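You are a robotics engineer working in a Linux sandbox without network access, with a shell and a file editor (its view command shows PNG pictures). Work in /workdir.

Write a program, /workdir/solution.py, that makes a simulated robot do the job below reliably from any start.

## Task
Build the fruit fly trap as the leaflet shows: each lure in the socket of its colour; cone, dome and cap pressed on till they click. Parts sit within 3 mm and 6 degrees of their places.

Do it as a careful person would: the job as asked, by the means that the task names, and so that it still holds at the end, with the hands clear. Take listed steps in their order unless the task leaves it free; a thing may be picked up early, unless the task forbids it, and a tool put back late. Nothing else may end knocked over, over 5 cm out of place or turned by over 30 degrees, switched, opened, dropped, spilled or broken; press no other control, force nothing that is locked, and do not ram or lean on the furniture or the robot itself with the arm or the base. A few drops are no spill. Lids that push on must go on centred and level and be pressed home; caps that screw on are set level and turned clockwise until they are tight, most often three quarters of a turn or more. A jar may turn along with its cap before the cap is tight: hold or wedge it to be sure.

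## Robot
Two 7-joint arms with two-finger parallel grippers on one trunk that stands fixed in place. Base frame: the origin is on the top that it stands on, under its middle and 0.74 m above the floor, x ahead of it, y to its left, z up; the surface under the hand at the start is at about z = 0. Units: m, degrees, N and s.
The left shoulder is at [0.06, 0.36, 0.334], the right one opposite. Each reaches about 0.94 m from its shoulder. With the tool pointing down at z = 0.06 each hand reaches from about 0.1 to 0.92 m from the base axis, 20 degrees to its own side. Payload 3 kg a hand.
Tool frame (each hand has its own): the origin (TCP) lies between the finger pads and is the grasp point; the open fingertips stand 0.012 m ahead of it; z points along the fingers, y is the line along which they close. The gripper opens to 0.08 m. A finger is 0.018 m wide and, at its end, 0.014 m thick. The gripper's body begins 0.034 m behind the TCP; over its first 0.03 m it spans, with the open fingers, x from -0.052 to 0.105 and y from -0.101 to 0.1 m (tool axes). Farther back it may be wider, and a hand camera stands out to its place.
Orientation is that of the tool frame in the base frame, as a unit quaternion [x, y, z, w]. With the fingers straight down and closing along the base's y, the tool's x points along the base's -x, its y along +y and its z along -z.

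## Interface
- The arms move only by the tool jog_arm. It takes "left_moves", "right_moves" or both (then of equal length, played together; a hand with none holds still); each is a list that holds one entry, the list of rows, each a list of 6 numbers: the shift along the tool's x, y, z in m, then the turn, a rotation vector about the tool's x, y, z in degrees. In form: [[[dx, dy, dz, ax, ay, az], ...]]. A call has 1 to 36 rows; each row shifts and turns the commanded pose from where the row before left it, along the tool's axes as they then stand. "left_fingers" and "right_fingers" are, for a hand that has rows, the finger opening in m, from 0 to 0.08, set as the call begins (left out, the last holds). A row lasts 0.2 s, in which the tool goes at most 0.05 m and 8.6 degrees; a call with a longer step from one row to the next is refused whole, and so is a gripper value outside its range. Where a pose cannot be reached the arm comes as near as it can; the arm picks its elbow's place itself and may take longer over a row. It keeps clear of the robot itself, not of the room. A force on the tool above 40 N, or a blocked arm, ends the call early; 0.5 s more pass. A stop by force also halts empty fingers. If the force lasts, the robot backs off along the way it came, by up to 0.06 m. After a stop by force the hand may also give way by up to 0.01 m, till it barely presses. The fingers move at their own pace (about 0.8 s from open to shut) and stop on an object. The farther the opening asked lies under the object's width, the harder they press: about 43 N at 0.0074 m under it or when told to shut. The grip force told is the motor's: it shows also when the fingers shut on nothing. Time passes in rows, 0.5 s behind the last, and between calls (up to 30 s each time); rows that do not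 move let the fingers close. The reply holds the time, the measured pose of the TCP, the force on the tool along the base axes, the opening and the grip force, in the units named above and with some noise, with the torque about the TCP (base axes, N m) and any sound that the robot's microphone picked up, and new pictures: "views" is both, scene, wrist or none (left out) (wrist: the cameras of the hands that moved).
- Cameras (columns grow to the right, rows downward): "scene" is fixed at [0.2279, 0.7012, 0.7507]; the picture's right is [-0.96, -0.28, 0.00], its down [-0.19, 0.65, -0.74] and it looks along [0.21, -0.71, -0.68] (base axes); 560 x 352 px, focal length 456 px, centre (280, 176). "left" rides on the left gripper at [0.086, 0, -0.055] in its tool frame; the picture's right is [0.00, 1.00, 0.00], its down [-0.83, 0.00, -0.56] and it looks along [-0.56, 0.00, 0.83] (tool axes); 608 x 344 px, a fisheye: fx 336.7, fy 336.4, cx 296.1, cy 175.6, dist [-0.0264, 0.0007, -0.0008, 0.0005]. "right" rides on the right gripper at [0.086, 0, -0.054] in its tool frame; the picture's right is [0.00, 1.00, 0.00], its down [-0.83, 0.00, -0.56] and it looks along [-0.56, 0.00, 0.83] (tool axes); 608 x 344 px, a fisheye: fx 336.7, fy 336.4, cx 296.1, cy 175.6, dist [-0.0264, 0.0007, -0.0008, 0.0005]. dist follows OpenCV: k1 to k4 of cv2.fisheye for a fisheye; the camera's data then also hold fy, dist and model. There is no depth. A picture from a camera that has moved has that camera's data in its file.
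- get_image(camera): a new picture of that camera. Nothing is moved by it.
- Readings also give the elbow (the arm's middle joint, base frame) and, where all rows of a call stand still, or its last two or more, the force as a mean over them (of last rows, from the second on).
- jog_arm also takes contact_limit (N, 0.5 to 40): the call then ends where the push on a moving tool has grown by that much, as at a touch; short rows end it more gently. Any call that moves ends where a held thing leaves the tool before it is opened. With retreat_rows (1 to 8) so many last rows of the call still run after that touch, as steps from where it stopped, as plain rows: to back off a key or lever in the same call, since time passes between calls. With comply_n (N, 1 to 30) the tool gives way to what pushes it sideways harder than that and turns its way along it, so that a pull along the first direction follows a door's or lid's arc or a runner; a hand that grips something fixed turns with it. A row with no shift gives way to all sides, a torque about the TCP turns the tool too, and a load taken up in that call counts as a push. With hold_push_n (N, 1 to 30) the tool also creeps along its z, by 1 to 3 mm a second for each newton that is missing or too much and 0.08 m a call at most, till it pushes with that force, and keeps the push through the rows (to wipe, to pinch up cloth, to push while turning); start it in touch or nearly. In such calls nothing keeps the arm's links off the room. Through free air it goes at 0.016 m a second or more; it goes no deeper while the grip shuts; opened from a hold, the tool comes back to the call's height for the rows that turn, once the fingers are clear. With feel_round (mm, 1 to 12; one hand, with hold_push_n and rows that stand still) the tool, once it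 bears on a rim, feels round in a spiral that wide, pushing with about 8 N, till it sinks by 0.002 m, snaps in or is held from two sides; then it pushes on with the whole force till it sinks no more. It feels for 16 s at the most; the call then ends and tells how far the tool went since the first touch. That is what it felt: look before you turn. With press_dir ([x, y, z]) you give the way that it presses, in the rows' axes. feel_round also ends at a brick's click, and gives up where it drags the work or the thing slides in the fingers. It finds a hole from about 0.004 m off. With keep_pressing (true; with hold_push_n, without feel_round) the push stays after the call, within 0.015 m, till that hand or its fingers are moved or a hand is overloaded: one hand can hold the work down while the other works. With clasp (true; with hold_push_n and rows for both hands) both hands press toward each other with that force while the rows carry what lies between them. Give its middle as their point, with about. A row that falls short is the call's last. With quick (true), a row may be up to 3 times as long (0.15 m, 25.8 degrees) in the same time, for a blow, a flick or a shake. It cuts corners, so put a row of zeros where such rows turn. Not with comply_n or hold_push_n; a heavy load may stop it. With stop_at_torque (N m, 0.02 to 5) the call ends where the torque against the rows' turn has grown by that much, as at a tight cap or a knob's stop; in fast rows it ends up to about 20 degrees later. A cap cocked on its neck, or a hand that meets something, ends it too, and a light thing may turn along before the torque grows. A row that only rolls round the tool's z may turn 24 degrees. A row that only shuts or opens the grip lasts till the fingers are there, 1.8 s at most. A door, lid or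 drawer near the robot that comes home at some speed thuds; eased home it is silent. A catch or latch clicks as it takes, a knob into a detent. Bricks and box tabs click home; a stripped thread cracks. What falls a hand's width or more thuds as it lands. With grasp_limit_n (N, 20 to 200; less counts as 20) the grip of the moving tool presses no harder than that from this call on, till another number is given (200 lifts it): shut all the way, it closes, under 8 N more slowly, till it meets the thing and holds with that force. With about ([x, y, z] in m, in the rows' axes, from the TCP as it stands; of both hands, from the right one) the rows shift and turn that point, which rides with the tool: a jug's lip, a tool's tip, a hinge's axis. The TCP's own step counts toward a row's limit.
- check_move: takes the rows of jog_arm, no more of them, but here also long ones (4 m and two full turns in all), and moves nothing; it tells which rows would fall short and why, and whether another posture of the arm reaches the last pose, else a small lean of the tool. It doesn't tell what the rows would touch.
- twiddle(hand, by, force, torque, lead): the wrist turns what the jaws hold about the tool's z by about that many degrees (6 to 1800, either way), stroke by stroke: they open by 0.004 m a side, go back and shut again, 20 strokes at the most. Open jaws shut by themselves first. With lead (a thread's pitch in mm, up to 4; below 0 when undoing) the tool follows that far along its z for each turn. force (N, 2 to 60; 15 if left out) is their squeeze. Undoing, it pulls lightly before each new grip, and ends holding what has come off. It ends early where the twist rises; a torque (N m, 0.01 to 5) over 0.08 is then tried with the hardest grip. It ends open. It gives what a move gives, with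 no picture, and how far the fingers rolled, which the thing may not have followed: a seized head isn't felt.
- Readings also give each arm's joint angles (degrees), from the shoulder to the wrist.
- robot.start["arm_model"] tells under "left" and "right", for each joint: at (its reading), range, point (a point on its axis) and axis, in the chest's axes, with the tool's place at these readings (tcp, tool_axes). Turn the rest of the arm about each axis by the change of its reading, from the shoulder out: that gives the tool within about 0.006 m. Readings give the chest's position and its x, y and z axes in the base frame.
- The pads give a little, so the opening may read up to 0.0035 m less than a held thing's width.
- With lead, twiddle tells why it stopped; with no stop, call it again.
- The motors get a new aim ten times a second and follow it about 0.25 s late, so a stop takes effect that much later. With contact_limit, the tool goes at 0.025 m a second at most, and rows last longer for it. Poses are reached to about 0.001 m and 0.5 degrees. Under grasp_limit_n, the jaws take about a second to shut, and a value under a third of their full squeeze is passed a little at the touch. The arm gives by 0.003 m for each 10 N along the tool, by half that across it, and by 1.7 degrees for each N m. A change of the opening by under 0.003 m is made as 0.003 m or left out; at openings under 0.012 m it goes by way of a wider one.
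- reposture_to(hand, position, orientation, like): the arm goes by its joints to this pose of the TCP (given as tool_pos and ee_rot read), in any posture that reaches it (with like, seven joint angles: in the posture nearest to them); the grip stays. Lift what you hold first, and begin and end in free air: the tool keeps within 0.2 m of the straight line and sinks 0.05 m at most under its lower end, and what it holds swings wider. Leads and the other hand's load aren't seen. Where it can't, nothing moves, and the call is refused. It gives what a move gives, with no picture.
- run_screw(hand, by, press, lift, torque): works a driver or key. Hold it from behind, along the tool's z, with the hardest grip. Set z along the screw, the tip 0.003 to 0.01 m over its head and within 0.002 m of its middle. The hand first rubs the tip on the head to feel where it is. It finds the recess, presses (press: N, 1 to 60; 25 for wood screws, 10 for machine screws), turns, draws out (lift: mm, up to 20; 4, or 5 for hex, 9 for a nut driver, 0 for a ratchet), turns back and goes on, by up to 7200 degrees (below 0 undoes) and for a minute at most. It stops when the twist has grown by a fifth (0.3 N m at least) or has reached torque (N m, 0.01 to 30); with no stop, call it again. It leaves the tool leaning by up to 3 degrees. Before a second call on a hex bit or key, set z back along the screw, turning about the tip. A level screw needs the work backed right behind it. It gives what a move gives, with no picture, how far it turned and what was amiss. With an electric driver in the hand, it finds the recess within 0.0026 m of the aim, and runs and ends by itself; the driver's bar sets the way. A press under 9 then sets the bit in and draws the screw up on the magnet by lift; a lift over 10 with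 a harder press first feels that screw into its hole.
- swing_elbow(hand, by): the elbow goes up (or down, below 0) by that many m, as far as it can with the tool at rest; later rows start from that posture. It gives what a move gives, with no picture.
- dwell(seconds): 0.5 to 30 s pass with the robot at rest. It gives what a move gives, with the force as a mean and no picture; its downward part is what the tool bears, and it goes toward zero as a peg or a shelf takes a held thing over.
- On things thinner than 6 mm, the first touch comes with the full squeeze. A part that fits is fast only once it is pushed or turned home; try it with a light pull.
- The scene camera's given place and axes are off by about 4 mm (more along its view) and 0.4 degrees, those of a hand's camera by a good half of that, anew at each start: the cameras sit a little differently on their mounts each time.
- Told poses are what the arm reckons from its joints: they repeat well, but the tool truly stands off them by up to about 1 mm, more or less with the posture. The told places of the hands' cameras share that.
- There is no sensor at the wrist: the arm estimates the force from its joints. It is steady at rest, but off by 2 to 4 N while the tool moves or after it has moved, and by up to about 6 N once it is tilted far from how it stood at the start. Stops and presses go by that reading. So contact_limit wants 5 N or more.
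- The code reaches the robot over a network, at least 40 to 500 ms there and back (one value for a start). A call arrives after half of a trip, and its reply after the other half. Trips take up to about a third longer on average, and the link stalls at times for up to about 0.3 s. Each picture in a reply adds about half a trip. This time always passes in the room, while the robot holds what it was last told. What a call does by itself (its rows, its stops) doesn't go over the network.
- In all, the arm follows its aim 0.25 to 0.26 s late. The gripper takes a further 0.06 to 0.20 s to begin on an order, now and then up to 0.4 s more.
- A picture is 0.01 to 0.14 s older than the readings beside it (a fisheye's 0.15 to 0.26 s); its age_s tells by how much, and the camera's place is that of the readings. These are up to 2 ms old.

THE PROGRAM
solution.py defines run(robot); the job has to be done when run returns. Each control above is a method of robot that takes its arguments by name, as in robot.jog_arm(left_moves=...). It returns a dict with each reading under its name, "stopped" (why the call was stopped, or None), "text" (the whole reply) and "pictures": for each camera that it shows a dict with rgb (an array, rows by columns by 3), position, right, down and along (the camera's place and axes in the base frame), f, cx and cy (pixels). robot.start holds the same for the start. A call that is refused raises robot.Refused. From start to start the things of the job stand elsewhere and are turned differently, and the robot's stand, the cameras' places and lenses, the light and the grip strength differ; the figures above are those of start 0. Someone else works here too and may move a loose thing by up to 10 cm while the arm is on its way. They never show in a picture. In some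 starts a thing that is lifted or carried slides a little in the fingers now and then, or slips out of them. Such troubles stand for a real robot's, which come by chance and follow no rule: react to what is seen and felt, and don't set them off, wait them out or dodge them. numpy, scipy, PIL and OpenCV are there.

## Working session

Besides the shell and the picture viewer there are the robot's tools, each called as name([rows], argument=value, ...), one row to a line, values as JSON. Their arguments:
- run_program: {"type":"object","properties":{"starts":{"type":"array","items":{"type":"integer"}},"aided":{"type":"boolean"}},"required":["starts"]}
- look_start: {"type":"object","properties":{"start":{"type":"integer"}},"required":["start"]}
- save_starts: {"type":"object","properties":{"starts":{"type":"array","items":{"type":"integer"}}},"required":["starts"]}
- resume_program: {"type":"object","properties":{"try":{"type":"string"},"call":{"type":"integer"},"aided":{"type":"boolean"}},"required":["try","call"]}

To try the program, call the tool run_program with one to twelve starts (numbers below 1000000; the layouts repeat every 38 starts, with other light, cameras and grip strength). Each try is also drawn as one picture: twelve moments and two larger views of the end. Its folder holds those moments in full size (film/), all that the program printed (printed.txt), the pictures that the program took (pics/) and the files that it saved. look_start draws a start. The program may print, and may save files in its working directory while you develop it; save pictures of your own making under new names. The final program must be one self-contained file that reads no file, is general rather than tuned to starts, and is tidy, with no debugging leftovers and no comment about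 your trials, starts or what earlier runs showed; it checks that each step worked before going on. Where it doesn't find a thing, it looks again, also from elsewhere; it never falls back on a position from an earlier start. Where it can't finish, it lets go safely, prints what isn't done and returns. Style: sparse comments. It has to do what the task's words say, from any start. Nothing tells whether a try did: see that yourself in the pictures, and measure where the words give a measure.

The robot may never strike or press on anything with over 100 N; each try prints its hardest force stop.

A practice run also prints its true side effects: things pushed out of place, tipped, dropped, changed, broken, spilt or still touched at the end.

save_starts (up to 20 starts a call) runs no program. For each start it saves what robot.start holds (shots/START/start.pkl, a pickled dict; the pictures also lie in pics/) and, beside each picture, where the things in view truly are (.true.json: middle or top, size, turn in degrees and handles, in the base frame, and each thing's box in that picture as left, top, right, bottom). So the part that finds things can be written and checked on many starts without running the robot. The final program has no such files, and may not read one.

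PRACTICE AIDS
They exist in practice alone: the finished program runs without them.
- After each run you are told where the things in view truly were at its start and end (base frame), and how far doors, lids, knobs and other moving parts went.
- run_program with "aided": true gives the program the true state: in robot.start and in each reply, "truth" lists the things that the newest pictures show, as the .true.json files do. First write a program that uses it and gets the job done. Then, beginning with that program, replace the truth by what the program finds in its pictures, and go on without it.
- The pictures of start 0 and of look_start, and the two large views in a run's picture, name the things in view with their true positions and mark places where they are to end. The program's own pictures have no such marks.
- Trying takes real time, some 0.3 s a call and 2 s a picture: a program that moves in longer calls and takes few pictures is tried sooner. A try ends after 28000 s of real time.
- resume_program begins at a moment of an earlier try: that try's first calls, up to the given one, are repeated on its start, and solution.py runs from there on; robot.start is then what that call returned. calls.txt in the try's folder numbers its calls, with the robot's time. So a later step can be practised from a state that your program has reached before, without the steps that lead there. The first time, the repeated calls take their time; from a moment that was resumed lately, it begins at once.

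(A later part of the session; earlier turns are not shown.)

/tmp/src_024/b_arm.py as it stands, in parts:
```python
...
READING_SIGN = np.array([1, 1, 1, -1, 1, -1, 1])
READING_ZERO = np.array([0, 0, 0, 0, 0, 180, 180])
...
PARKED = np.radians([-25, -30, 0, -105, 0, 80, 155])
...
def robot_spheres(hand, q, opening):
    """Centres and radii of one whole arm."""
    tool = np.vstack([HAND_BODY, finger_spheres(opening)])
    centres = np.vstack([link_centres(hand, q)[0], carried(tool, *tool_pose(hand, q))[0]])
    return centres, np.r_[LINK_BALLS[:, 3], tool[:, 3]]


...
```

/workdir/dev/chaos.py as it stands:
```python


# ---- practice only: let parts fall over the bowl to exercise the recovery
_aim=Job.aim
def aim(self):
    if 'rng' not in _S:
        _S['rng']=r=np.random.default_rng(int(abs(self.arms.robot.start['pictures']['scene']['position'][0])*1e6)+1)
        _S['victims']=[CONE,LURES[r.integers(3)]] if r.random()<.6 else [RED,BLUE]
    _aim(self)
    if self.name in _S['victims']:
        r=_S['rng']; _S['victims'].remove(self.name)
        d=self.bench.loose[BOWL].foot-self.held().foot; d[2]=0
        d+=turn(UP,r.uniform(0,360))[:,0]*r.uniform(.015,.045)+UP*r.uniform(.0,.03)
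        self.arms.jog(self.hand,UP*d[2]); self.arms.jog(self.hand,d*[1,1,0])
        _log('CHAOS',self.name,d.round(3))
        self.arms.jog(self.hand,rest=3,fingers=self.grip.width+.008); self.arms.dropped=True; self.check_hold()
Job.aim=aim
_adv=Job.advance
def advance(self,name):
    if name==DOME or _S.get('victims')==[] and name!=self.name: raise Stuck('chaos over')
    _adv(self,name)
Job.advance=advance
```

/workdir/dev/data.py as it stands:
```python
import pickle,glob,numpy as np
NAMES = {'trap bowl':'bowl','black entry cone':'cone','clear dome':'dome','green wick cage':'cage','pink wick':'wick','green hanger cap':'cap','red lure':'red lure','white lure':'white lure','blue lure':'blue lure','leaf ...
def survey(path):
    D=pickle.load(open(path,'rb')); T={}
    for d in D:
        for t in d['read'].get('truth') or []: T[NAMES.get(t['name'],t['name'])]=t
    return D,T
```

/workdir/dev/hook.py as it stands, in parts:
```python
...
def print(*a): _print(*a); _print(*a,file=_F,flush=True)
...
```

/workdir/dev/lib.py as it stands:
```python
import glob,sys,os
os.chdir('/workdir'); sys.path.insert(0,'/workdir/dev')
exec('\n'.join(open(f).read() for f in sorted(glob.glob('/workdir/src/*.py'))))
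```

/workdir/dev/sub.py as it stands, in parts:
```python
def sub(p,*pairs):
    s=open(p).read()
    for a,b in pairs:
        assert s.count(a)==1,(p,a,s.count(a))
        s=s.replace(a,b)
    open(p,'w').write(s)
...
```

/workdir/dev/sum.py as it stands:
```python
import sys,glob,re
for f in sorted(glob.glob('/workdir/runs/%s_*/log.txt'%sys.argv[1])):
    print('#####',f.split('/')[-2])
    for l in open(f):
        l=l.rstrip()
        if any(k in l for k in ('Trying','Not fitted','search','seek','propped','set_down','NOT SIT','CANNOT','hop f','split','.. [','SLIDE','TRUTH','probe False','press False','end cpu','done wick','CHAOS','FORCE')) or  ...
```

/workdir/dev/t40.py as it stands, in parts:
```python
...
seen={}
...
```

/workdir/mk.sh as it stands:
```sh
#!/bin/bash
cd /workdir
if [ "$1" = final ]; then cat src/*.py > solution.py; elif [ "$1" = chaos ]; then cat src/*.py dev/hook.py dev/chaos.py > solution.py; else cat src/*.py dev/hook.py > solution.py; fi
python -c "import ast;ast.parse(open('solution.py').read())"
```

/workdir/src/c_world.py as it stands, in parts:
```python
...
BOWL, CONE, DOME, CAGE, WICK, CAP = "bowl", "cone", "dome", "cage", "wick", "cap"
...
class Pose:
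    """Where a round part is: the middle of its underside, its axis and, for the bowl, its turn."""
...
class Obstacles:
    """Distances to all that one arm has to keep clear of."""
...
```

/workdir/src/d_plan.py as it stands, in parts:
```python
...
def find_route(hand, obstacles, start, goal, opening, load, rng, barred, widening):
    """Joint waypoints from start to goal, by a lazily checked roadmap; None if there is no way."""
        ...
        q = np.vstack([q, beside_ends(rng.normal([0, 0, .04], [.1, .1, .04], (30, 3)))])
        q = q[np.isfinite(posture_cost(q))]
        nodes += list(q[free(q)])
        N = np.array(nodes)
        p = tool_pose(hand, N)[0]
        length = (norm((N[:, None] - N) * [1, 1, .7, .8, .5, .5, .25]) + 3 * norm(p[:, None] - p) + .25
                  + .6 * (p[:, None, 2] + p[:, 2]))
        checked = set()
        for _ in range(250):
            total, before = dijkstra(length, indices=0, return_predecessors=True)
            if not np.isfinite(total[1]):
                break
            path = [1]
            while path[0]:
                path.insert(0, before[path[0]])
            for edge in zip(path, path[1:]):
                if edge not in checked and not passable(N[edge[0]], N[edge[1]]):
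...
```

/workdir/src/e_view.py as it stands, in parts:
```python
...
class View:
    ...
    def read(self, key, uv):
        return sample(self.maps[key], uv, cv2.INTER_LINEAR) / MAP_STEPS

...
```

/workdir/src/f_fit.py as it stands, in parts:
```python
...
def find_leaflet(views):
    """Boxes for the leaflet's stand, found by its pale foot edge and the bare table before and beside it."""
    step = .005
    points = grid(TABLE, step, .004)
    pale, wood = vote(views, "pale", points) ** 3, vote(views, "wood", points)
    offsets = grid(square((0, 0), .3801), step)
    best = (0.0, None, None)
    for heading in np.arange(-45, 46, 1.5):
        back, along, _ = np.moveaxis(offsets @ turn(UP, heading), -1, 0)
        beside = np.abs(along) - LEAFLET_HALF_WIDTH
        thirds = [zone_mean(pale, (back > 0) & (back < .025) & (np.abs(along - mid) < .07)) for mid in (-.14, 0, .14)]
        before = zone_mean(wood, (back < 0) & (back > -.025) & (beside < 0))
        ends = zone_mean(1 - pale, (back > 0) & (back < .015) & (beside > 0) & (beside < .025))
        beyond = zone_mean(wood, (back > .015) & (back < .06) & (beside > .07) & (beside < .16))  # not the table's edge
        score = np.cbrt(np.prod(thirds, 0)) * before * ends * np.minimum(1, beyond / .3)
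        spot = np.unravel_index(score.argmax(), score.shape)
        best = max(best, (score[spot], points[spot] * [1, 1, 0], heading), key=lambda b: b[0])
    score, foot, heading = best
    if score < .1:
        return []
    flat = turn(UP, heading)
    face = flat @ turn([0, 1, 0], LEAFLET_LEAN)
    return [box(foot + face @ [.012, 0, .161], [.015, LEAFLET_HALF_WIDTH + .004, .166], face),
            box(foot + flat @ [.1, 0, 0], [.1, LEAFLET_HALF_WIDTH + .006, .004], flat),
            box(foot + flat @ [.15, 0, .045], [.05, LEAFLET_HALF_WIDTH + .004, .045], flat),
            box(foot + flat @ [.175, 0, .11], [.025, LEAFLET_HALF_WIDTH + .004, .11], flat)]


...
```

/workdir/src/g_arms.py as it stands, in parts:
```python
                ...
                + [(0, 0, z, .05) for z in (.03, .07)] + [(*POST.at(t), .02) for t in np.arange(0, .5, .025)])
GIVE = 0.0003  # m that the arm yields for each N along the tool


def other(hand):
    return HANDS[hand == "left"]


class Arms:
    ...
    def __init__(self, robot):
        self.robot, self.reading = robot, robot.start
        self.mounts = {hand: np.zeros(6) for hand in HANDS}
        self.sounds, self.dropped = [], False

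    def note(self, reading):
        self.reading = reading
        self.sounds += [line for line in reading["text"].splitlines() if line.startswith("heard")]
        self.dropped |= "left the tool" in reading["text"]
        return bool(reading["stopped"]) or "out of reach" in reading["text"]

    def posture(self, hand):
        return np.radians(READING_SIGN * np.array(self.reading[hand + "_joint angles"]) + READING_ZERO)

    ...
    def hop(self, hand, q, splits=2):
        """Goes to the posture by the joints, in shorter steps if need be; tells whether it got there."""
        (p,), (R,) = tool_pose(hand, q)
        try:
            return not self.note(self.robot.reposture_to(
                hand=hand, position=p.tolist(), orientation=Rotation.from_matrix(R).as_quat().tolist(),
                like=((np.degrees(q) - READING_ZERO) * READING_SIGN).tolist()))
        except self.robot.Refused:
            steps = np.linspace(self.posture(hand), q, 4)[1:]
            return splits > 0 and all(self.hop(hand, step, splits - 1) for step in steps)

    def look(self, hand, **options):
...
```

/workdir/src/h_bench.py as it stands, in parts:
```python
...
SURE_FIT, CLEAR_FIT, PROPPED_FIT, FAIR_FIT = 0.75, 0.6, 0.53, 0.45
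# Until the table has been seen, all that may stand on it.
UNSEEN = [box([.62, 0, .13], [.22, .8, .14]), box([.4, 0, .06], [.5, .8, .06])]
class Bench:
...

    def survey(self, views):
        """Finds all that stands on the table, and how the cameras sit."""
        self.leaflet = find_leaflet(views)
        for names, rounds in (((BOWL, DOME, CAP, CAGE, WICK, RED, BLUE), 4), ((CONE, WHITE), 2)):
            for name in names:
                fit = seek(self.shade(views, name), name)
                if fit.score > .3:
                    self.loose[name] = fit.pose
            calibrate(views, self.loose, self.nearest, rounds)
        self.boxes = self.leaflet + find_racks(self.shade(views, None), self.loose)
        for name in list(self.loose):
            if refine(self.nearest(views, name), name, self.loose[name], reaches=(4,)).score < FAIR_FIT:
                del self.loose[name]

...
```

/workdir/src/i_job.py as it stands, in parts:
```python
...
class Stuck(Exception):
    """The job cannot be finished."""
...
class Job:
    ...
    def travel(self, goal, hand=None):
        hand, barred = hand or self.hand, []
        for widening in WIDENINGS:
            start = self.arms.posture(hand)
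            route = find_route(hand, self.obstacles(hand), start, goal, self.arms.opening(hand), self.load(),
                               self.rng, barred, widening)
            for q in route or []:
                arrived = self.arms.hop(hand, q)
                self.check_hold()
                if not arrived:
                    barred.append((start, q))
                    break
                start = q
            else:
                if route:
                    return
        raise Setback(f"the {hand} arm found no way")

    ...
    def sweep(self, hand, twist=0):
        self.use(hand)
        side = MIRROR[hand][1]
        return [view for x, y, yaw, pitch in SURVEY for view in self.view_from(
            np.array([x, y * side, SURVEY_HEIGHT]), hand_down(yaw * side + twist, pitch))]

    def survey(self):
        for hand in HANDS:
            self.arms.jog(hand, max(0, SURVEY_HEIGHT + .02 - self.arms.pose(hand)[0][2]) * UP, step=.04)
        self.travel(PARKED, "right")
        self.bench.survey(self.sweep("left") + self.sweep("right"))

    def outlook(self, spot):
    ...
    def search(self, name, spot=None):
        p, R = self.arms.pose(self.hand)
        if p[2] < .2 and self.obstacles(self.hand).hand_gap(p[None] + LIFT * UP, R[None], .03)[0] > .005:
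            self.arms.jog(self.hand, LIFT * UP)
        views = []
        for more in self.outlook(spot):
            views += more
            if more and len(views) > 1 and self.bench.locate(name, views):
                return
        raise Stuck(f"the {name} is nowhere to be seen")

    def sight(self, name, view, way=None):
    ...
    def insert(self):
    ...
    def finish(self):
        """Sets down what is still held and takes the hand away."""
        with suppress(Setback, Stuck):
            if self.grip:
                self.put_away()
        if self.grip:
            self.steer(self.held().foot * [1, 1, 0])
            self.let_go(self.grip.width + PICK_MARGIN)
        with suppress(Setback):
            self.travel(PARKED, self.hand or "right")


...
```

```bash
cd /workdir && sed -i 's/for _ in range(250):/for _ in range(1000):/' src/d_plan.py && cat > dev/t51.py <<'E'
import sys,time; A=sys.argv[1:]
exec(open('/workdir/dev/load.py').read())
T=pickle.load(open('/tmp/routes1.pkl','rb'))+pickle.load(open('/tmp/routes0.pkl','rb'))
for s,n,rep,kind,h,P,B,a,b,opening,load in T:
    if (s,n,rep) not in [[(31,DOME,0),(31,DOME,3),(13,DOME,0)],[(33,CAGE,0),(31,DOME,1),(4,DOME,3)]][int(A[0])]: continue
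    o=Obstacles({m:Pose(*p) for m,p in P.items()},B,robot_spheres(other(h),PARKED,.08)); txt=''
    for w in (.12,.08,.05,.03):
        t=time.time(); r=[find_route(h,o,a,b,opening,load,np.random.default_rng(k),(),w) for k in range(6)]
        txt+=' | %s %.1fs'%(''.join(str(len(x)) if x else '-' for x in r),(time.time()-t)/6)
    print(s,n,rep,kind,txt,flush=True)
E
cd dev && (python t51.py 0 > /tmp/o0 & python t51.py 1 > /tmp/o1; wait; cat /tmp/o0 /tmp/o1)
```

```text
13 dome 0 go  | 222222 0.1s | 222222 0.1s | 222222 0.1s | 222222 0.1s
13 dome 0 carry  | 44-334 1.6s | 433344 1.6s | 433344 1.5s | 433334 0.5s
31 dome 0 go  | 333343 0.6s | 333343 0.6s | 333343 0.6s | 333343 0.6s
31 dome 0 carry  | -4---6 3.2s | -45--6 3.9s | 334555 2.2s | 354353 0.9s
31 dome 3 go  | 333343 0.9s | 333343 0.9s | 333343 0.9s | 333343 0.9s
31 dome 3 carry  | -4--56 5.0s | -45566 4.3s | 325342 1.8s | 224342 0.7s
31 dome 1 go  | 332334 0.4s | 332334 0.4s | 332324 0.4s | 332323 0.3s
31 dome 1 carry  | 4--5-- 1.9s | 4-54-- 1.9s | 4-5454 1.7s | 4-4444 1.8s
33 cage 0 go  | 4-34-3 5.9s | 443443 1.8s | 443443 1.8s | 343433 1.3s
33 cage 0 carry  | 434344 4.3s | 434344 4.7s | 435243 2.5s | 334232 0.6s
4 dome 3 go  | 322323 0.3s | 322323 0.3s | 322322 0.2s | 222322 0.2s
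4 dome 3 carry  | 322323 0.5s | 322323 0.5s | 222323 0.4s | 222222 0.3s
```

```bash
cd /workdir && grep -h -B2 -A1 "hop failed" runs/02*/log.txt | cut -c1-420 | head -40; grep -l "hop failed" runs/0*/log.txt; grep -i -h "stop" runs/029_start69/calls.txt | head -5; head -5 runs/029_start69/calls.txt
```

```text
[205 363]    SLIDE wick aim after 2.0 s [43.8, -30.8, 155.7] w 0.0
[205 363]    .. ['heard: thud', 'stopped (right hand): the held thing left the tool; the commanded pose is now the measured one']
[205 363]    hop failed 2
Trying again: the wick left the fingers.
--
[222 414]    SLIDE cap aim after 2.1 s [241.0, -33.2, 282.4] w 0.0042
[222 414]    .. ['stopped (right hand): the held thing left the tool; the commanded pose is now the measured one']
[222 414]    hop failed 2
Trying again: the cap left the fingers.
--
[272 524]    SLIDE cap set_down after 2.8 s [166.4, 31.9, 102.4] w 0.0
[272 524]    .. ['heard: thud', 'stopped (right hand): the held thing left the tool; the commanded pose is now the measured one']
[272 524]    hop failed 2
Trying again: the cap left the fingers.
--
[286 547]    SLIDE cap aim after 1.1 s [0.9, -1.4, 20.9] w 0.0
[286 547]    .. ['stopped (right hand): the held thing left the tool; the commanded pose is now the measured one']
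[286 547]    hop failed 2
Trying again: the cap left the fingers.
--
[236 418]    SLIDE cap aim after 1.9 s [15.3, -36.8, 203.1] w 0.0051
[236 418]    .. ['heard: thud', 'stopped (right hand): the held thing left the tool; the commanded pose is now the measured one']
[236 418]    hop failed 2
Trying again: the cap left the fingers.
--
[211 388]    SLIDE cap aim after 2.9 s [-54.5, -12.2, 163.2] w 0.0
[211 388]    .. ['heard: thud', 'stopped (right hand): the held thing left the tool; the commanded pose is now the measured one']
[211 388]    hop failed 2
Trying again: the cap left the fingers.
--
[227 434]    SLIDE cap set_down after 1.5 s [23.7, -15.1, 52.4] w 0.0068
[227 434]    .. ['stopped (right hand): the held thing left the tool; the commanded pose is now the measured one']
[227 434]    hop failed 2
Trying again: the cap left the fingers.
--
[121 273]    SLIDE red lure aim after 3.1 s [-18.3, 36.1, 125.1] w 0.0
[121 273]    .. ['stopped (right hand): the held thing left the tool; the commanded pose is now the measured one']
[121 273]    hop failed 2
Trying again: the red lure left the fingers.
--
runs/016_start6/log.txt
runs/017_start10/log.txt
runs/017_start4/log.txt
runs/021_start21/log.txt
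runs/021_start25/log.txt
runs/022_start34/log.txt
runs/022_start35/log.txt
runs/023_start0/log.txt
runs/023_start9/log.txt
runs/024_start43/log.txt
runs/026_start59/log.txt
runs/028_start61/log.txt
1 0.9 s jog_arm
2 2.1 s jog_arm
3 5.1 s reposture_to
4 8.1 s reposture_to
5 9.4 s jog_arm
```

```bash
cd /workdir && python - <<'E'
import sys; sys.path.insert(0,'dev')
from sub import sub
sub('src/f_fit.py',('    if score < .1:\n        return []','    if score < .15:\n        return []'))
sub('src/h_bench.py',
('''    def survey(self, views):
        """Finds all that stands on the table, and how the cameras sit."""
        self.leaflet = find_leaflet(views)
''','''    def survey(self, views):
        """Finds the parts and the racks, and how the cameras sit."""
'''),
('self.boxes = self.leaflet + find_racks','self.boxes = (self.leaflet or UNSEEN[:1]) + find_racks'),
('# Until the table has been seen, all that may stand on it.','# Where the leaflet and the parts may be, until they have been seen.'))
sub('src/g_arms.py',
('self.sounds, self.dropped = [], False','self.sounds, self.dropped, self.bumps = [], False, 0'),
('''            return not self.note(self.robot.reposture_to(
                hand=hand, position=p.tolist(), orientation=Rotation.from_matrix(R).as_quat().tolist(),
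                like=((np.degrees(q) - READING_ZERO) * READING_SIGN).tolist()))
        except self.robot.Refused:
            steps = np.linspace(self.posture(hand), q, 4)[1:]
            return splits > 0 and all(self.hop(hand, step, splits - 1) for step in steps)
''','''            reading = self.robot.reposture_to(
                hand=hand, position=p.tolist(), orientation=Rotation.from_matrix(R).as_quat().tolist(),
                like=((np.degrees(q) - READING_ZERO) * READING_SIGN).tolist())
        except self.robot.Refused:
            steps = np.linspace(self.posture(hand), q, 4)[1:]
            return splits > 0 and all(self.hop(hand, step, splits - 1) for step in steps)
        self.bumps += bool(reading["stopped"]) and SLIPPED not in reading["text"]
        return not self.note(reading)
'''),
('self.dropped |= "left the tool" in reading["text"]','self.dropped |= SLIPPED in reading["text"]'),
('''along the tool


def other''','''along the tool
SLIPPED = "left the tool"


def other'''))
sub('src/i_job.py',
('''                if not arrived:
                    barred''','''                if not arrived:
                    if self.arms.bumps > 1:
                        raise Stuck(f"the {hand} arm keeps meeting something that it has not seen")
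                    barred'''),
('''        self.bench.survey(self.sweep("left") + self.sweep("right"))
''','''        views = []
        for twist in (0, 45, -45):
            if not self.bench.leaflet:
                views += self.sweep("left", twist) + self.sweep("right", twist)
                self.bench.leaflet = find_leaflet(views)
        self.bench.survey(views)
'''),
('''        with suppress(Setback):
            self.travel(PARKED''','''        with suppress(Setback, Stuck):
            self.travel(PARKED'''))
E
cat dev/t40.py; ./mk.sh && awk 'length>120' src/*.py
```

```text
import sys; A=sys.argv[1:]
exec(open('/workdir/dev/load.py').read())
import re,time
F=sorted(glob.glob('/workdir/runs/02[1-8]_*/pics.pkl'))
seen={}
for f in F: seen[f.split('start')[1].split('/')[0]]=f
for f in list(seen.values())[int(A[0])::2]:
    run=f.split('/')[-2]; D=load_pics(run); M={h:np.zeros(6) for h in HANDS}
    V=[view_of(d,M[d['cam']]) for d in D if d['tag']=='survey']; nxt=next(d for d in D if d['tag']!='survey')
    b=Bench(); b.survey(V)
    out=[]
    for n in PARTS:
        if n not in b.loose: out.append('MISSING '+n); continue
        e=norm(b.loose[n].foot-nxt['loose'][n][0])*1000 if n in nxt['loose'] else 99
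        near=b.nearest(V,n); s=refine(near,n,b.loose[n],reaches=(4,)).score
        if e>1.5 or len(near)<3 or s<.62 or lean_of(b.loose[n])>1: out.append('%s d%.1f views %d score %.2f lean %.0f'%(n,e,len(near),s,lean_of(b.loose[n])))
    print(run,len(V),'; '.join(out),flush=True)
```

```bash
cd /workdir && cat > dev/t52.py <<'E'
import sys,time; A=sys.argv[1:]
exec(open('/workdir/dev/load.py').read())
T=pickle.load(open('/tmp/routes%s.pkl'%A[0],'rb')); W={}
for s,n,rep,kind,h,P,B,a,b,opening,load in T:
    if rep: continue
    o=Obstacles({m:Pose(*p) for m,p in P.items()},B,robot_spheres(other(h),PARKED,.08)); rng=np.random.default_rng(0)
    for w in WIDENINGS:
        r=find_route(h,o,a,b,opening,load,rng,(),w)
        if r: break
    for u,v in zip([a]+r,r):
        for q in np.linspace(u,v,12):
            C,R=robot_spheres(h,q,opening); x=C[:,0]+R; y=np.abs(C[:,1])+R
            W[s]=np.maximum(W.get(s,0),[x.max(),(x*(y>.55)).max(),y.max(),(y*(C[:,2]-R<.3)).max()])
for s in W: print(s,W[s].round(2))
E
cd dev && (python t52.py 0 > /tmp/o0 & python t52.py 1 > /tmp/o1; wait; cat /tmp/o0 /tmp/o1 | sort -n | paste - - - )
```

```text
0 [0.68 0.54 0.62 0.49]	1 [0.67 0.55 0.81 0.81]	2 [0.67 0.52 0.62 0.49]
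3 [0.7  0.53 0.62 0.49]	4 [0.66 0.52 0.62 0.49]	5 [0.68 0.59 0.62 0.51]
6 [0.65 0.58 0.66 0.66]	7 [0.67 0.54 0.62 0.54]	8 [0.67 0.54 0.62 0.5 ]
9 [0.66 0.56 0.72 0.72]	10 [0.68 0.53 0.62 0.49]	11 [0.7  0.55 0.63 0.6 ]
12 [0.66 0.55 0.62 0.51]	13 [0.67 0.59 0.67 0.65]	14 [0.73 0.55 0.62 0.49]
15 [0.68 0.66 0.64 0.62]	16 [0.68 0.53 0.62 0.49]	17 [0.67 0.61 0.62 0.56]
18 [0.66 0.55 0.79 0.79]	19 [0.67 0.55 0.67 0.65]	20 [0.7  0.54 0.75 0.75]
21 [0.72 0.57 0.63 0.51]	22 [0.75 0.54 0.62 0.49]	23 [0.75 0.55 0.83 0.83]
24 [0.69 0.55 0.62 0.49]	25 [0.67 0.59 0.67 0.65]	26 [0.66 0.6  0.65 0.62]
27 [0.68 0.62 0.79 0.78]	28 [0.69 0.54 0.78 0.78]	29 [0.69 0.56 0.66 0.66]
30 [0.69 0.51 0.62 0.49]	31 [0.67 0.56 0.62 0.51]	32 [0.71 0.6  0.62 0.49]
33 [0.64 0.54 0.62 0.49]	34 [0.66 0.59 0.71 0.71]	35 [0.68 0.53 0.62 0.49]
36 [0.7  0.59 0.66 0.65]	37 [0.69 0.57 0.62 0.49]	
```

run_program(starts=[69,107,109,81,82,83])

```text
start 69: the program ran to its end; ended at 524 s after 254 calls; force stops 0; side effects: none; picture: runs/031_start69/film.png
truly, at the start (base frame, m): trap bowl middle [0.356, -0.096, 0.024], turned -98.0 degrees; red lure middle [0.253, 0.12, 0.032], turned 45.0 degrees; white lure middle [0.341, 0.164, 0.032], turned -113.0 degrees; blue lure middle [0.086, 0.057, 0.032], turned 154.0 degrees; green wick cage middle [0.483, -0.407, 0.027], turned -115.0 degrees; pink wick middle [0.121, -0.076, 0.03], turned -87.0 degrees; black entry cone middle [0.344, 0.349, 0.015], turned 6.0 degrees; clear dome middle [0.009, -0.189, 0.054], turned -19.0 degrees; green hanger cap middle [0.22, 0.004, 0.028], turned 43.0 degrees; leaflet middle [0.569, 0.052, 0.133], turned -88.0 degrees
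truly, at the end (base frame, m): trap bowl middle [0.357, -0.095, 0.024], turned -98.0 degrees; red lure middle [0.397, -0.1, 0.036], turned -25.0 degrees; white lure middle [0.342, -0.057, 0.036], turned -128.0 degrees; blue lure middle [0.333, -0.126, 0.036], turned -176.0 degrees; green wick cage middle [0.358, -0.094, 0.133], turned -76.0 degrees; black entry cone middle [0.357, -0.095, 0.049], turned 20.0 degrees; clear dome middle [0.357, -0.095, 0.094], turned 102.0 degrees; green hanger cap middle [0.357, -0.095, 0.168], turned 21.0 degrees

start 107: the program ran to its end; ended at 436 s after 240 calls; force stops 0; side effects: none; picture: runs/031_start107/film.png
truly, at the start (base frame, m): trap bowl middle [0.356, -0.096, 0.024], turned -98.0 degrees; red lure middle [0.253, 0.12, 0.032], turned 45.0 degrees; white lure middle [0.341, 0.164, 0.032], turned -113.0 degrees; green wick cage middle [0.483, -0.407, 0.027], turned -115.0 degrees; pink wick middle [0.121, -0.076, 0.03], turned -87.0 degrees; black entry cone middle [0.344, 0.349, 0.015], turned 6.0 degrees; clear dome middle [0.009, -0.189, 0.054], turned -19.0 degrees; green hanger cap middle [0.22, 0.004, 0.028], turned 43.0 degrees; leaflet middle [0.569, 0.052, 0.133], turned -88.0 degrees
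truly, at the end (base frame, m): trap bowl middle [0.357, -0.096, 0.024], turned -97.0 degrees; red lure middle [0.396, -0.102, 0.036], turned 13.0 degrees; white lure middle [0.341, -0.059, 0.036], turned 122.0 degrees; blue lure middle [0.332, -0.128, 0.036], turned 169.0 degrees; green wick cage middle [0.357, -0.097, 0.133], turned -76.0 degrees; black entry cone middle [0.357, -0.096, 0.049], turned 33.0 degrees; clear dome middle [0.357, -0.096, 0.094], turned 102.0 degrees; green hanger cap middle [0.357, -0.096, 0.168], turned 8.0 degrees

start 109: the program ran to its end; ended at 502 s after 233 calls; force stops 0; side effects: none; picture: runs/031_start109/film.png
truly, at the start (base frame, m): trap bowl middle [0.217, -0.039, 0.024], turned 2.0 degrees; red lure middle [0.324, -0.067, 0.032], turned -8.0 degrees; white lure middle [0.295, 0.089, 0.032], turned 9.0 degrees; blue lure middle [0.301, 0.144, 0.032], turned -35.0 degrees; green wick cage middle [0.054, -0.1, 0.027], turned -84.0 degrees; pink wick middle [0.13, -0.183, 0.03], turned 150.0 degrees; black entry cone middle [0.414, 0.155, 0.015], turned -39.0 degrees; clear dome middle [0.322, -0.207, 0.054], turned -177.0 degrees; green hanger cap middle [0.152, 0.08, 0.028], turned -163.0 degrees; leaflet middle [0.563, -0.025, 0.133], turned -90.0 degrees
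truly, at the end (base frame, m): trap bowl middle [0.216, -0.04, 0.024], turned 2.0 degrees; red lure middle [0.214, 0.0, 0.036], turned -71.0 degrees; white lure middle [0.182, -0.061, 0.036], turned 179.0 degrees; blue lure middle [0.252, -0.059, 0.036], turned -102.0 degrees; green wick cage middle [0.216, -0.04, 0.133], turned -40.0 degrees; pink wick middle [0.215, -0.04, 0.14], turned 168.0 degrees; black entry cone middle [0.216, -0.04, 0.049], turned -44.0 degrees; clear dome middle [0.216, -0.04, 0.094], turned 49.0 degrees; green hanger cap middle [0.216, -0.04, 0.168], turned 146.0 degrees

start 81: the program ran to its end; ended at 454 s after 269 calls; force stops 0; side effects: none; picture: runs/031_start81/film.png
truly, at the start (base frame, m): trap bowl middle [0.227, 0.009, 0.024], turned 132.0 degrees; red lure middle [0.295, -0.135, 0.032], turned 159.0 degrees; white lure middle [0.37, 0.348, 0.032], turned 119.0 degrees; blue lure middle [0.392, -0.046, 0.032], turned 35.0 degrees; green wick cage middle [0.486, -0.351, 0.027], turned 110.0 degrees; pink wick middle [0.298, -0.336, 0.03], turned 147.0 degrees; black entry cone middle [0.384, 0.184, 0.015], turned -67.0 degrees; clear dome middle [0.373, -0.231, 0.054], turned 3.0 degrees; green hanger cap middle [0.386, 0.088, 0.028], turned -144.0 degrees; leaflet middle [0.645, -0.002, 0.133], turned -89.0 degrees
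truly, at the end (base frame, m): trap bowl middle [0.23, 0.012, 0.024], turned 133.0 degrees; red lure middle [0.2, -0.015, 0.036], turned -150.0 degrees; white lure middle [0.268, 0.001, 0.036], turned 119.0 degrees; blue lure middle [0.22, 0.051, 0.036], turned -8.0 degrees; green wick cage middle [0.23, 0.012, 0.133], turned 103.0 degrees; pink wick middle [0.231, 0.013, 0.14], turned 118.0 degrees; black entry cone middle [0.23, 0.012, 0.049], turned -138.0 degrees; clear dome middle [0.23, 0.012, 0.094], turned 36.0 degrees; green hanger cap middle [0.23, 0.012, 0.168], turned -172.0 degrees

start 82: the program ran to its end; ended at 509 s after 274 calls; force stops 0; side effects: none; picture: runs/031_start82/film.png
truly, at the start (base frame, m): trap bowl middle [0.184, 0.143, 0.024], turned 168.0 degrees; red lure middle [0.168, 0.282, 0.032], turned 117.0 degrees; white lure middle [0.409, 0.151, 0.032], turned -82.0 degrees; blue lure middle [0.167, 0.421, 0.032], turned 27.0 degrees; green wick cage middle [0.273, -0.384, 0.027], turned 122.0 degrees; pink wick middle [0.369, 0.047, 0.03], turned -94.0 degrees; black entry cone middle [0.368, 0.429, 0.015], turned 129.0 degrees; clear dome middle [0.254, -0.069, 0.054], turned 84.0 degrees; green hanger cap middle [0.332, 0.164, 0.028], turned -132.0 degrees; leaflet middle [0.627, 0.313, 0.133], turned -91.0 degrees
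truly, at the end (base frame, m): trap bowl middle [0.19, 0.145, 0.024], turned 169.0 degrees; red lure middle [0.182, 0.106, 0.036], turned -145.0 degrees; white lure middle [0.228, 0.158, 0.036], turned -41.0 degrees; blue lure middle [0.159, 0.171, 0.036], turned 28.0 degrees; green wick cage middle [0.19, 0.145, 0.133], turned 49.0 degrees; black entry cone middle [0.19, 0.145, 0.049], turned 71.0 degrees; clear dome middle [0.19, 0.145, 0.094], turned -2.0 degrees; green hanger cap middle [0.19, 0.145, 0.168], turned -175.0 degrees

start 83: the program ran to its end; ended at 397 s after 225 calls; force stops 0; side effects: none; picture: runs/031_start83/film.png
truly, at the start (base frame, m): trap bowl middle [0.237, -0.015, 0.024], turned -170.0 degrees; red lure middle [0.372, -0.073, 0.032], turned 145.0 degrees; white lure middle [0.381, 0.132, 0.032], turned -84.0 degrees; blue lure middle [0.365, 0.341, 0.032], turned -132.0 degrees; green wick cage middle [0.426, -0.434, 0.027], turned -38.0 degrees; pink wick middle [0.212, -0.183, 0.03], turned 131.0 degrees; black entry cone middle [0.429, -0.016, 0.015], turned -42.0 degrees; clear dome middle [0.373, -0.209, 0.054], turned 176.0 degrees; green hanger cap middle [0.285, -0.344, 0.028], turned 41.0 degrees; leaflet middle [0.607, 0.174, 0.133], turned -92.0 degrees
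truly, at the end (base frame, m): trap bowl middle [0.236, -0.013, 0.024], turned -170.0 degrees; red lure middle [0.243, -0.052, 0.036], turned 126.0 degrees; white lure middle [0.266, 0.013, 0.036], turned -18.0 degrees; blue lure middle [0.199, 0.001, 0.036], turned -140.0 degrees; green wick cage middle [0.236, -0.013, 0.133], turned 36.0 degrees; black entry cone middle [0.236, -0.013, 0.049], turned 8.0 degrees; clear dome middle [0.236, -0.013, 0.094], turned 98.0 degrees; green hanger cap middle [0.236, -0.013, 0.168], turned 101.0 degrees
```

```bash
cd /workdir && ls runs | tail -7 && python dev/sum.py 031 | cut -c1-260; cat runs/031_*/printed.txt
```

```text
030_start69
031_start107
031_start109
031_start69
031_start81
031_start82
031_start83
##### 031_start107
[35 88]    seek cone 1 0.82 [0.277 0.378 0.   ] [0. 0. 1.]
[206 386]   done wick []
[240 436] end cpu 56
##### 031_start109
[164 367]    split hop 1
[165 369]    split hop 1
[166 371]    split hop 1
[201 440]   done wick []
[232 502] end cpu 49
##### 031_start69
[202 431]   done wick []
[221 465]      probe False 40.1[-0.5,-0.3] F0 35.7[0.3,0.6] F-0 33.6[0.3,-0.5] F-0 18.2[0.4,-0.6] F-1! 39.9[-0.1,-0.3] F-2
[231 481]      probe False 39.6[0.5,0.2] F-0 35.9[-0.4,0.1] F-0 33.1[0.5,-0.5] F-0 18.4[0.6,-0.6] F-1! 39.9[0.3,0.0] F-1
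[236 490]      probe False 39.8[1.0,0.0] F-1 36.4[2.1,-0.2] F-0 33.0[1.2,-0.2] F0 18.3[1.1,-0.2] F0! 39.6[1.1,0.3] F-2
[254 524] end cpu 56
##### 031_start81
[175 311]      probe False 51.7[-0.6,0.4] F1 48.1[0.1,0.1] F1 44.8[0.1,0.2] F1 39.2[0.1,0.3] F1! 52.4[0.4,0.2] F-1
[186 325]      probe False 52.0[-0.3,-0.1] F1 48.0[-0.1,0.1] F1 45.3[-0.1,0.1] F2 39.1[-0.5,0.3] F-1! 51.8[-0.3,-0.0] F-2
[191 332]      probe False 52.8[1.8,0.2] F-1 47.6[1.9,0.4] F2 45.2[1.4,-0.0] F1 40.3[0.7,0.2] F1! 51.9[0.9,-0.1] F-3
[196 338]      probe False 52.0[0.5,1.3] F-2 48.8[0.5,1.2] F0 44.5[1.2,1.0] F0 40.2[0.8,1.3] F1! 52.6[0.8,1.0] F-2
[201 344]      probe False 51.7[-0.6,1.8] F-2 47.5[-1.1,1.1] F0 45.4[-0.5,2.1] F2 39.8[-0.6,2.0] F2! 52.5[-0.6,1.9] F-1
[233 398]   done wick []
[269 454] end cpu 42
##### 031_start82
[67 149] set_down [0.42 0.28 0.  ] [0. 0. 1.]
[115 229]      probe False 30.7[0.3,0.7] F1 27.2[0.1,-0.1] F1 24.1[-0.6,-0.3] F1 16.8[0.1,0.4] F1! 31.2[0.0,0.4] F-0
[138 271] set_down [0.42 0.28 0.  ] [0. 0. 1.]
[242 454]   done wick []
[274 509] end cpu 40
##### 031_start83
[197 350]   done wick []
[225 397] end cpu 38
```

View /workdir/runs/031_start69/film.png

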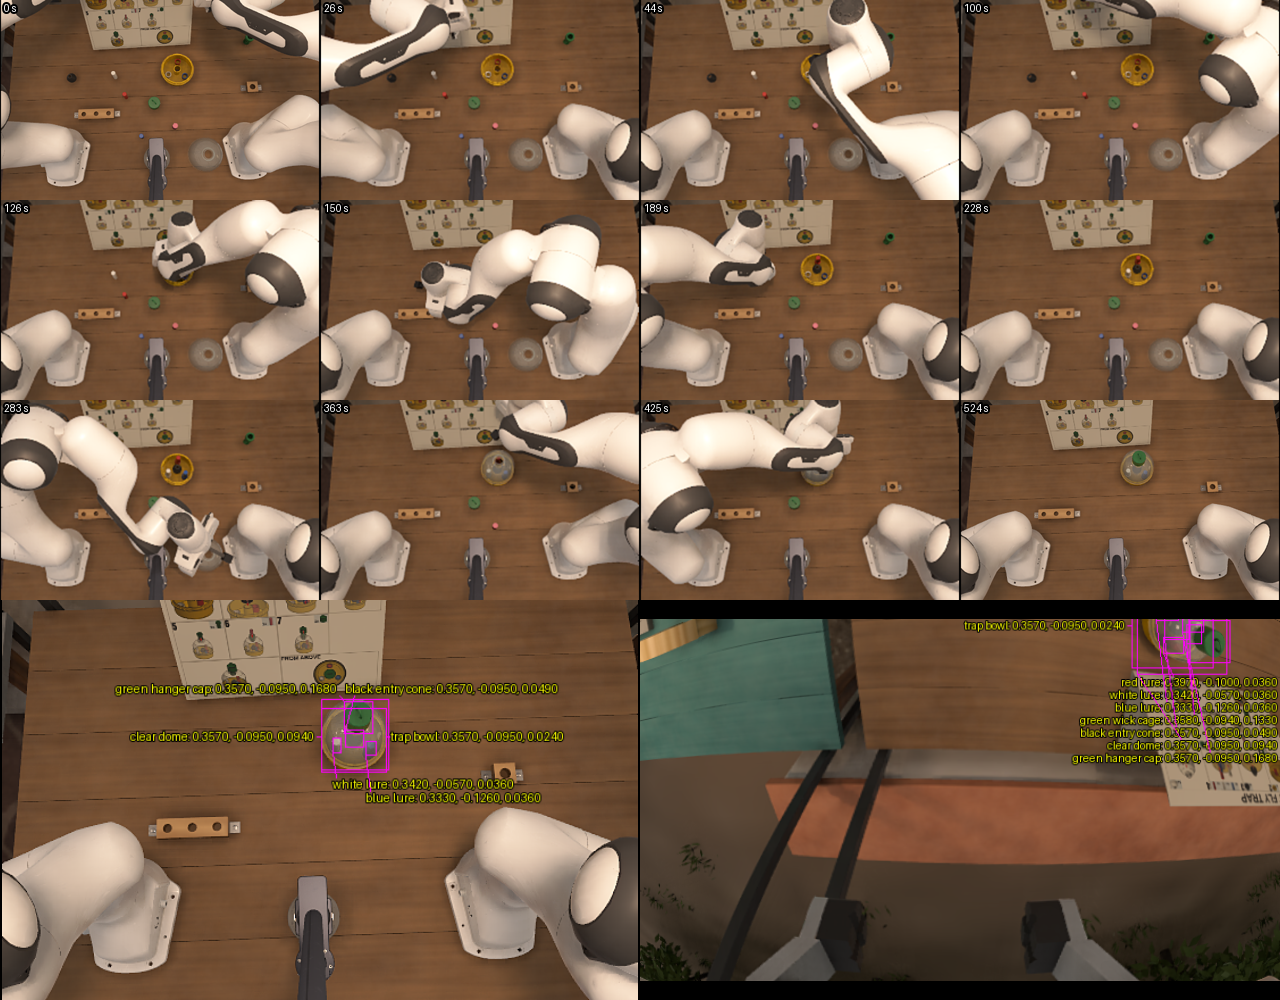

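```bash
cd /workdir && grep -E "confirm (bowl|trap)|pick|probe|press|held" runs/031_start81/log.txt | cut -c1-250 | tail -42; echo; grep -E "confirm (bowl|trap)|pick|probe False|press|set_down" runs/031_start82/log.txt | cut -c1-250 | head -40
```

```text
[92 181]   held w 17.2  | seen 0.75 d [-0.0, 0.2, 0.0] 0.1 
[92 181]   confirm bowl True 0.86 [0.228  0.0119 0.    ] 
[98 191]      probe True 31.8[0.1,1.3] F0 26.6[-0.2,0.4] F-0 24.2[-0.8,-0.8] F0 -0.1[0.5,0.6] F1
[99 192]      press True 0.2[0.4,0.8] F-0
[102 196]   confirm bowl True 0.79 [0.2289 0.0116 0.    ] 
[102 196] === pick blue lure right pitch 0 cost 0.2 lean 0 at [ 0.393 -0.046  0.032]
[116 220]   held w 17.2  | seen 0.82 d [0.6, 0.2, -0.0] 0.3 
[116 220]   confirm bowl True 0.86 [0.2281 0.0104 0.    ] 
[122 230]      probe True 31.6[-0.1,-0.2] F1 27.0[-0.1,-0.1] F2 24.4[0.0,0.0] F2 -0.1[-0.4,0.4] F6
[123 232]      press True -0.1[-0.4,0.4] F3
[126 235]   confirm bowl True 0.76 [0.228  0.0106 0.    ] 
[126 235] === pick dome left pitch 0 cost 0.2 lean 0 at [ 0.374 -0.231  0.054]
[139 259]   held w 48.1  | seen 0.53 d [-0.2, -0.1, 0.1] 0.1 
[139 259]   confirm bowl True 0.84 [0.2277 0.0104 0.    ] 
[145 267]      probe True 18.1[0.1,0.3] F-0 14.3[-1.1,0.5] F0 11.1[1.0,-0.8] F-1 1.8[-0.0,-0.3] F6!
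[152 276]      press True 1.6[0.3,-0.5] F4 1.5[0.5,-0.5] F10 1.4[0.6,-0.7] F12 1.3[0.9,-0.9] F16 0.9[1.4,-1.4] F19 0.3[0.8,-1.3] F21 0.3[0.1,-1.0] F4
[155 280]   confirm trap True 0.78 [0.2279 0.0101 0.    ] 
[155 280] === pick cage right pitch 0 cost 0.2 lean 0 at [ 0.487 -0.351  0.027]
[168 303]   held w 37.2  | seen 0.75 d [0.5, -1.1, 0.1] 0.8 
[168 303]   confirm trap True 0.87 [0.2293 0.0093 0.    ] 
[175 311]      probe False 51.7[-0.6,0.4] F1 48.1[0.1,0.1] F1 44.8[0.1,0.2] F1 39.2[0.1,0.3] F1! 52.4[0.4,0.2] F-1
[179 317]   held w 37.1  | seen 0.78 d [1.4, 0.7, -0.0] 1.4 
[179 317]   confirm trap True 0.86 [0.2292 0.0098 0.    ] 
[186 325]      probe False 52.0[-0.3,-0.1] F1 48.0[-0.1,0.1] F1 45.3[-0.1,0.1] F2 39.1[-0.5,0.3] F-1! 51.8[-0.3,-0.0] F-2
[191 332]      probe False 52.8[1.8,0.2] F-1 47.6[1.9,0.4] F2 45.2[1.4,-0.0] F1 40.3[0.7,0.2] F1! 51.9[0.9,-0.1] F-3
[196 338]      probe False 52.0[0.5,1.3] F-2 48.8[0.5,1.2] F0 44.5[1.2,1.0] F0 40.2[0.8,1.3] F1! 52.6[0.8,1.0] F-2
[201 344]      probe False 51.7[-0.6,1.8] F-2 47.5[-1.1,1.1] F0 45.4[-0.5,2.1] F2 39.8[-0.6,2.0] F2! 52.5[-0.6,1.9] F-1
[205 353]      probe True 51.1[-1.2,0.3] F0 48.2[-1.5,-0.4] F1 45.1[-1.6,0.4] F1 7.5[-2.6,-0.2] F1
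[206 354]      press True 7.5[-2.6,-0.1] F1
[209 358]   confirm trap True 0.86 [0.2286 0.0096 0.    ] 
[209 358] === pick wick left pitch 12 cost 0.4 lean 0 at [ 0.3   -0.336  0.03 ]
[223 383]   held w 17.2  | seen 0.52 d [-0.5, -0.3, -0.0] 0.3 
[223 383]   confirm trap True 0.91 [0.2291 0.0109 0.    ] 
[229 393]      probe True 60.3[-0.2,0.1] F-1 56.1[-0.2,-0.0] F-0 53.3[0.6,-0.4] F-0 10.4[0.7,0.2] F0
[230 394]      press True 10.4[0.7,0.2] F0
[233 398]   confirm trap True 0.90 [0.229  0.0109 0.    ] 
[233 398] === pick cap right pitch 0 cost 0.2 lean 0 at [0.388 0.088 0.018]
[247 422]   held w 47.9  | seen 0.67 d [0.7, 0.6, -0.0] 1.4 
[247 422]   confirm trap True 0.84 [0.2292 0.0099 0.    ] 
[253 432]      probe True 40.3[-0.2,0.1] F1 36.0[0.1,-0.3] F1 33.0[-0.2,-0.5] F1 4.5[0.5,0.7] F1!
[264 445]      press True 3.3[0.5,0.7] F1 2.1[0.5,0.8] F1 1.6[0.7,1.0] F3 1.4[0.7,0.7] F6 0.9[0.7,0.9] F10 0.6[0.9,1.0] F12 0.5[0.9,1.1] F15 0.4[1.1,1.4] F21 0.3[1.1,1.6] F23 -0.4[1.1,1.5] F24 -0.4[0.8,1.2] F8
[267 449]   confirm trap True 0.85 [0.2306 0.0112 0.    ] 

[32 66] === pick cone left pitch 12 cost 0.3 lean 0 at [0.368 0.429 0.015]
[43 106]   confirm bowl True 0.86 [0.1838 0.1433 0.    ] 
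[53 120]      press True 0.9[0.6,-0.4] F9 0.8[0.7,-0.7] F13 -0.6[0.0,-0.6] F17 0.7[0.0,0.2] F-1
[56 124]   confirm bowl True 0.89 [0.1839 0.1437 0.    ] 
[56 124] === pick red lure right pitch -36 cost 1.1 lean 0 at [0.168 0.282 0.032]
[67 149] set_down [0.42 0.28 0.  ] [0. 0. 1.]
[75 162] === pick red lure right pitch 0 cost 0.2 lean 0 at [0.421 0.279 0.032]
[87 184]   confirm bowl True 0.87 [0.1834 0.1438 0.    ] 
[94 196]      press True 0.2[-0.7,0.0] F1
[97 200]   confirm bowl True 0.89 [0.1834 0.1439 0.    ] 
[97 200] === pick white lure right pitch 0 cost 0.2 lean 0 at [0.409 0.15  0.032]
[108 218]   confirm bowl True 0.87 [0.1835 0.1449 0.    ] 
[115 229]      probe False 30.7[0.3,0.7] F1 27.2[0.1,-0.1] F1 24.1[-0.6,-0.3] F1 16.8[0.1,0.4] F1! 31.2[0.0,0.4] F-0
[118 233]   confirm bowl True 0.86 [0.1838 0.1457 0.    ] 
[125 245]      press True 0.2[1.7,-0.0] F2
[128 249]   confirm bowl True 0.82 [0.1852 0.146  0.    ] 
[128 249] === pick blue lure left pitch 60 cost 5.5 lean 0 at [0.167 0.421 0.032]
[138 271] set_down [0.42 0.28 0.  ] [0. 0. 1.]
[146 284] === pick blue lure right pitch -12 cost 0.2 lean 0 at [0.421 0.28  0.032]
[158 307]   confirm bowl True 0.82 [0.1872 0.1443 0.    ] 
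[165 320]      press True -0.5[-1.0,-0.1] F2
[168 324]   confirm bowl True 0.72 [0.1875 0.1432 0.    ] 
[168 324] === pick dome right pitch 0 cost 0.6 lean 0 at [ 0.255 -0.069  0.054]
[179 344]   confirm bowl True 0.75 [0.1871 0.1444 0.    ] 
[192 363]      press True 1.0[0.5,0.7] F7 0.9[0.4,0.9] F11 0.8[0.5,0.7] F13 0.8[0.5,0.8] F15 0.3[0.6,0.8] F20 -0.4[0.2,0.9] F21 -0.4[0.2,0.9] F6
[195 367]   confirm trap True 0.83 [0.188  0.1451 0.    ] 
[195 367] === pick cage left pitch 24 cost 0.5 lean 0 at [ 0.274 -0.383  0.027]
[209 396]   confirm trap True 0.86 [0.1878 0.1445 0.    ] 
[216 409]      press True 7.8[0.7,-0.1] F2
[219 413]   confirm trap True 0.90 [0.1886 0.1442 0.    ] 
[219 413] === pick wick right pitch 0 cost 0.2 lean 0 at [0.369 0.047 0.03 ]
[232 437]   confirm trap True 0.80 [0.1885 0.1458 0.    ] 
[239 449]      press True 9.2[0.6,-0.2] F0
[242 454]   confirm trap True 0.81 [0.1887 0.1461 0.    ] 
[242 454] === pick cap right pitch 0 cost 0.2 lean 0 at [0.333 0.164 0.018]
[254 477]   confirm trap True 0.83 [0.1889 0.145  0.    ] 
[269 499]      press True 4.8[1.3,-0.1] F2 3.9[1.2,-0.2] F1 2.3[1.2,-0.0] F1 1.2[1.1,0.2] F4 1.1[1.2,-0.1] F6 0.8[1.3,0.1] F8 0.2[1.0,0.3] F12 -0.2[1.3,0.1] F14 -0.1[1.3,0.0] F5
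[272 503]   confirm trap True 0.82 [0.1903 0.1455 0.    ] 
```

```bash
cd /workdir && ./mk.sh final && mkdir -p dev/bak/src_032 && cp src/*.py dev/bak/src_032/ && cp solution.py dev/bak/final_032.py && awk 'length>120' solution.py; wc -l solution.py; python - <<'E'
import ast,re,collections
s=open('solution.py').read(); t=ast.parse(s)
words=collections.Counter(re.findall(r'[A-Za-z_][A-Za-z_0-9]*',s))
names=set()
for n in ast.walk(t):
    if isinstance(n,(ast.FunctionDef,ast.ClassDef)): names.add(n.name)
    if isinstance(n,ast.Name) and isinstance(n.ctx,ast.Store): names.add(n.id)
    if isinstance(n,ast.alias): names.add(n.asname or n.name)
    if isinstance(n,ast.Attribute) and isinstance(n.ctx,ast.Store): names.add(n.attr)
print('used once:',[n for n in names if words[n]<2])
E
grep -nE "open\(|pickle|truth|print\(|import " solution.py; grep -n "#" solution.py | grep -iE "start|trial|run |earlier|debug|todo"; grep -n -A22 "    def travel" solution.py
```

```text
1735 solution.py
used once: ['run']
2:from contextlib import suppress
3:from dataclasses import dataclass, field, replace
4:from itertools import product
6:import cv2
7:import numpy as np
8:from scipy.linalg import block_diag
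9:from scipy.ndimage import gaussian_filter, gaussian_filter1d
10:from scipy.sparse.csgraph import dijkstra
11:from scipy.spatial.transform import Rotation
1710:                    print(f"Trying again: {setback}.")
1734:        print(f"Not fitted: {', '.join(missing)}, because {reason}.")
651:        seeing = [take for take in starts if take.grip.held.axis[0] > -.45]  # else the camera misses the seat
1418:    def travel(self, goal, hand=None):
1419-        hand, barred = hand or self.hand, []
1420-        for widening in WIDENINGS:
1421-            start = self.arms.posture(hand)
1422-            route = find_route(hand, self.obstacles(hand), start, goal, self.arms.opening(hand), self.load(),
1423-                               self.rng, barred, widening)
1424-            for q in route or []:
1425-                arrived = self.arms.hop(hand, q)
1426-                self.check_hold()
1427-                if not arrived:
1428-                    if self.arms.bumps > 1:
1429-                        raise Stuck(f"the {hand} arm keeps meeting something that it has not seen")
1430-                    barred.append((start, q))
1431-                    break
1432-                start = q
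1433-            else:
1434-                if route:
1435-                    return
1436-        raise Setback(f"the {hand} arm found no way")
1437-
1438-    def use(self, hand):
1439-        if self.hand not in (hand, None):
1440-            self.travel(PARKED)
```

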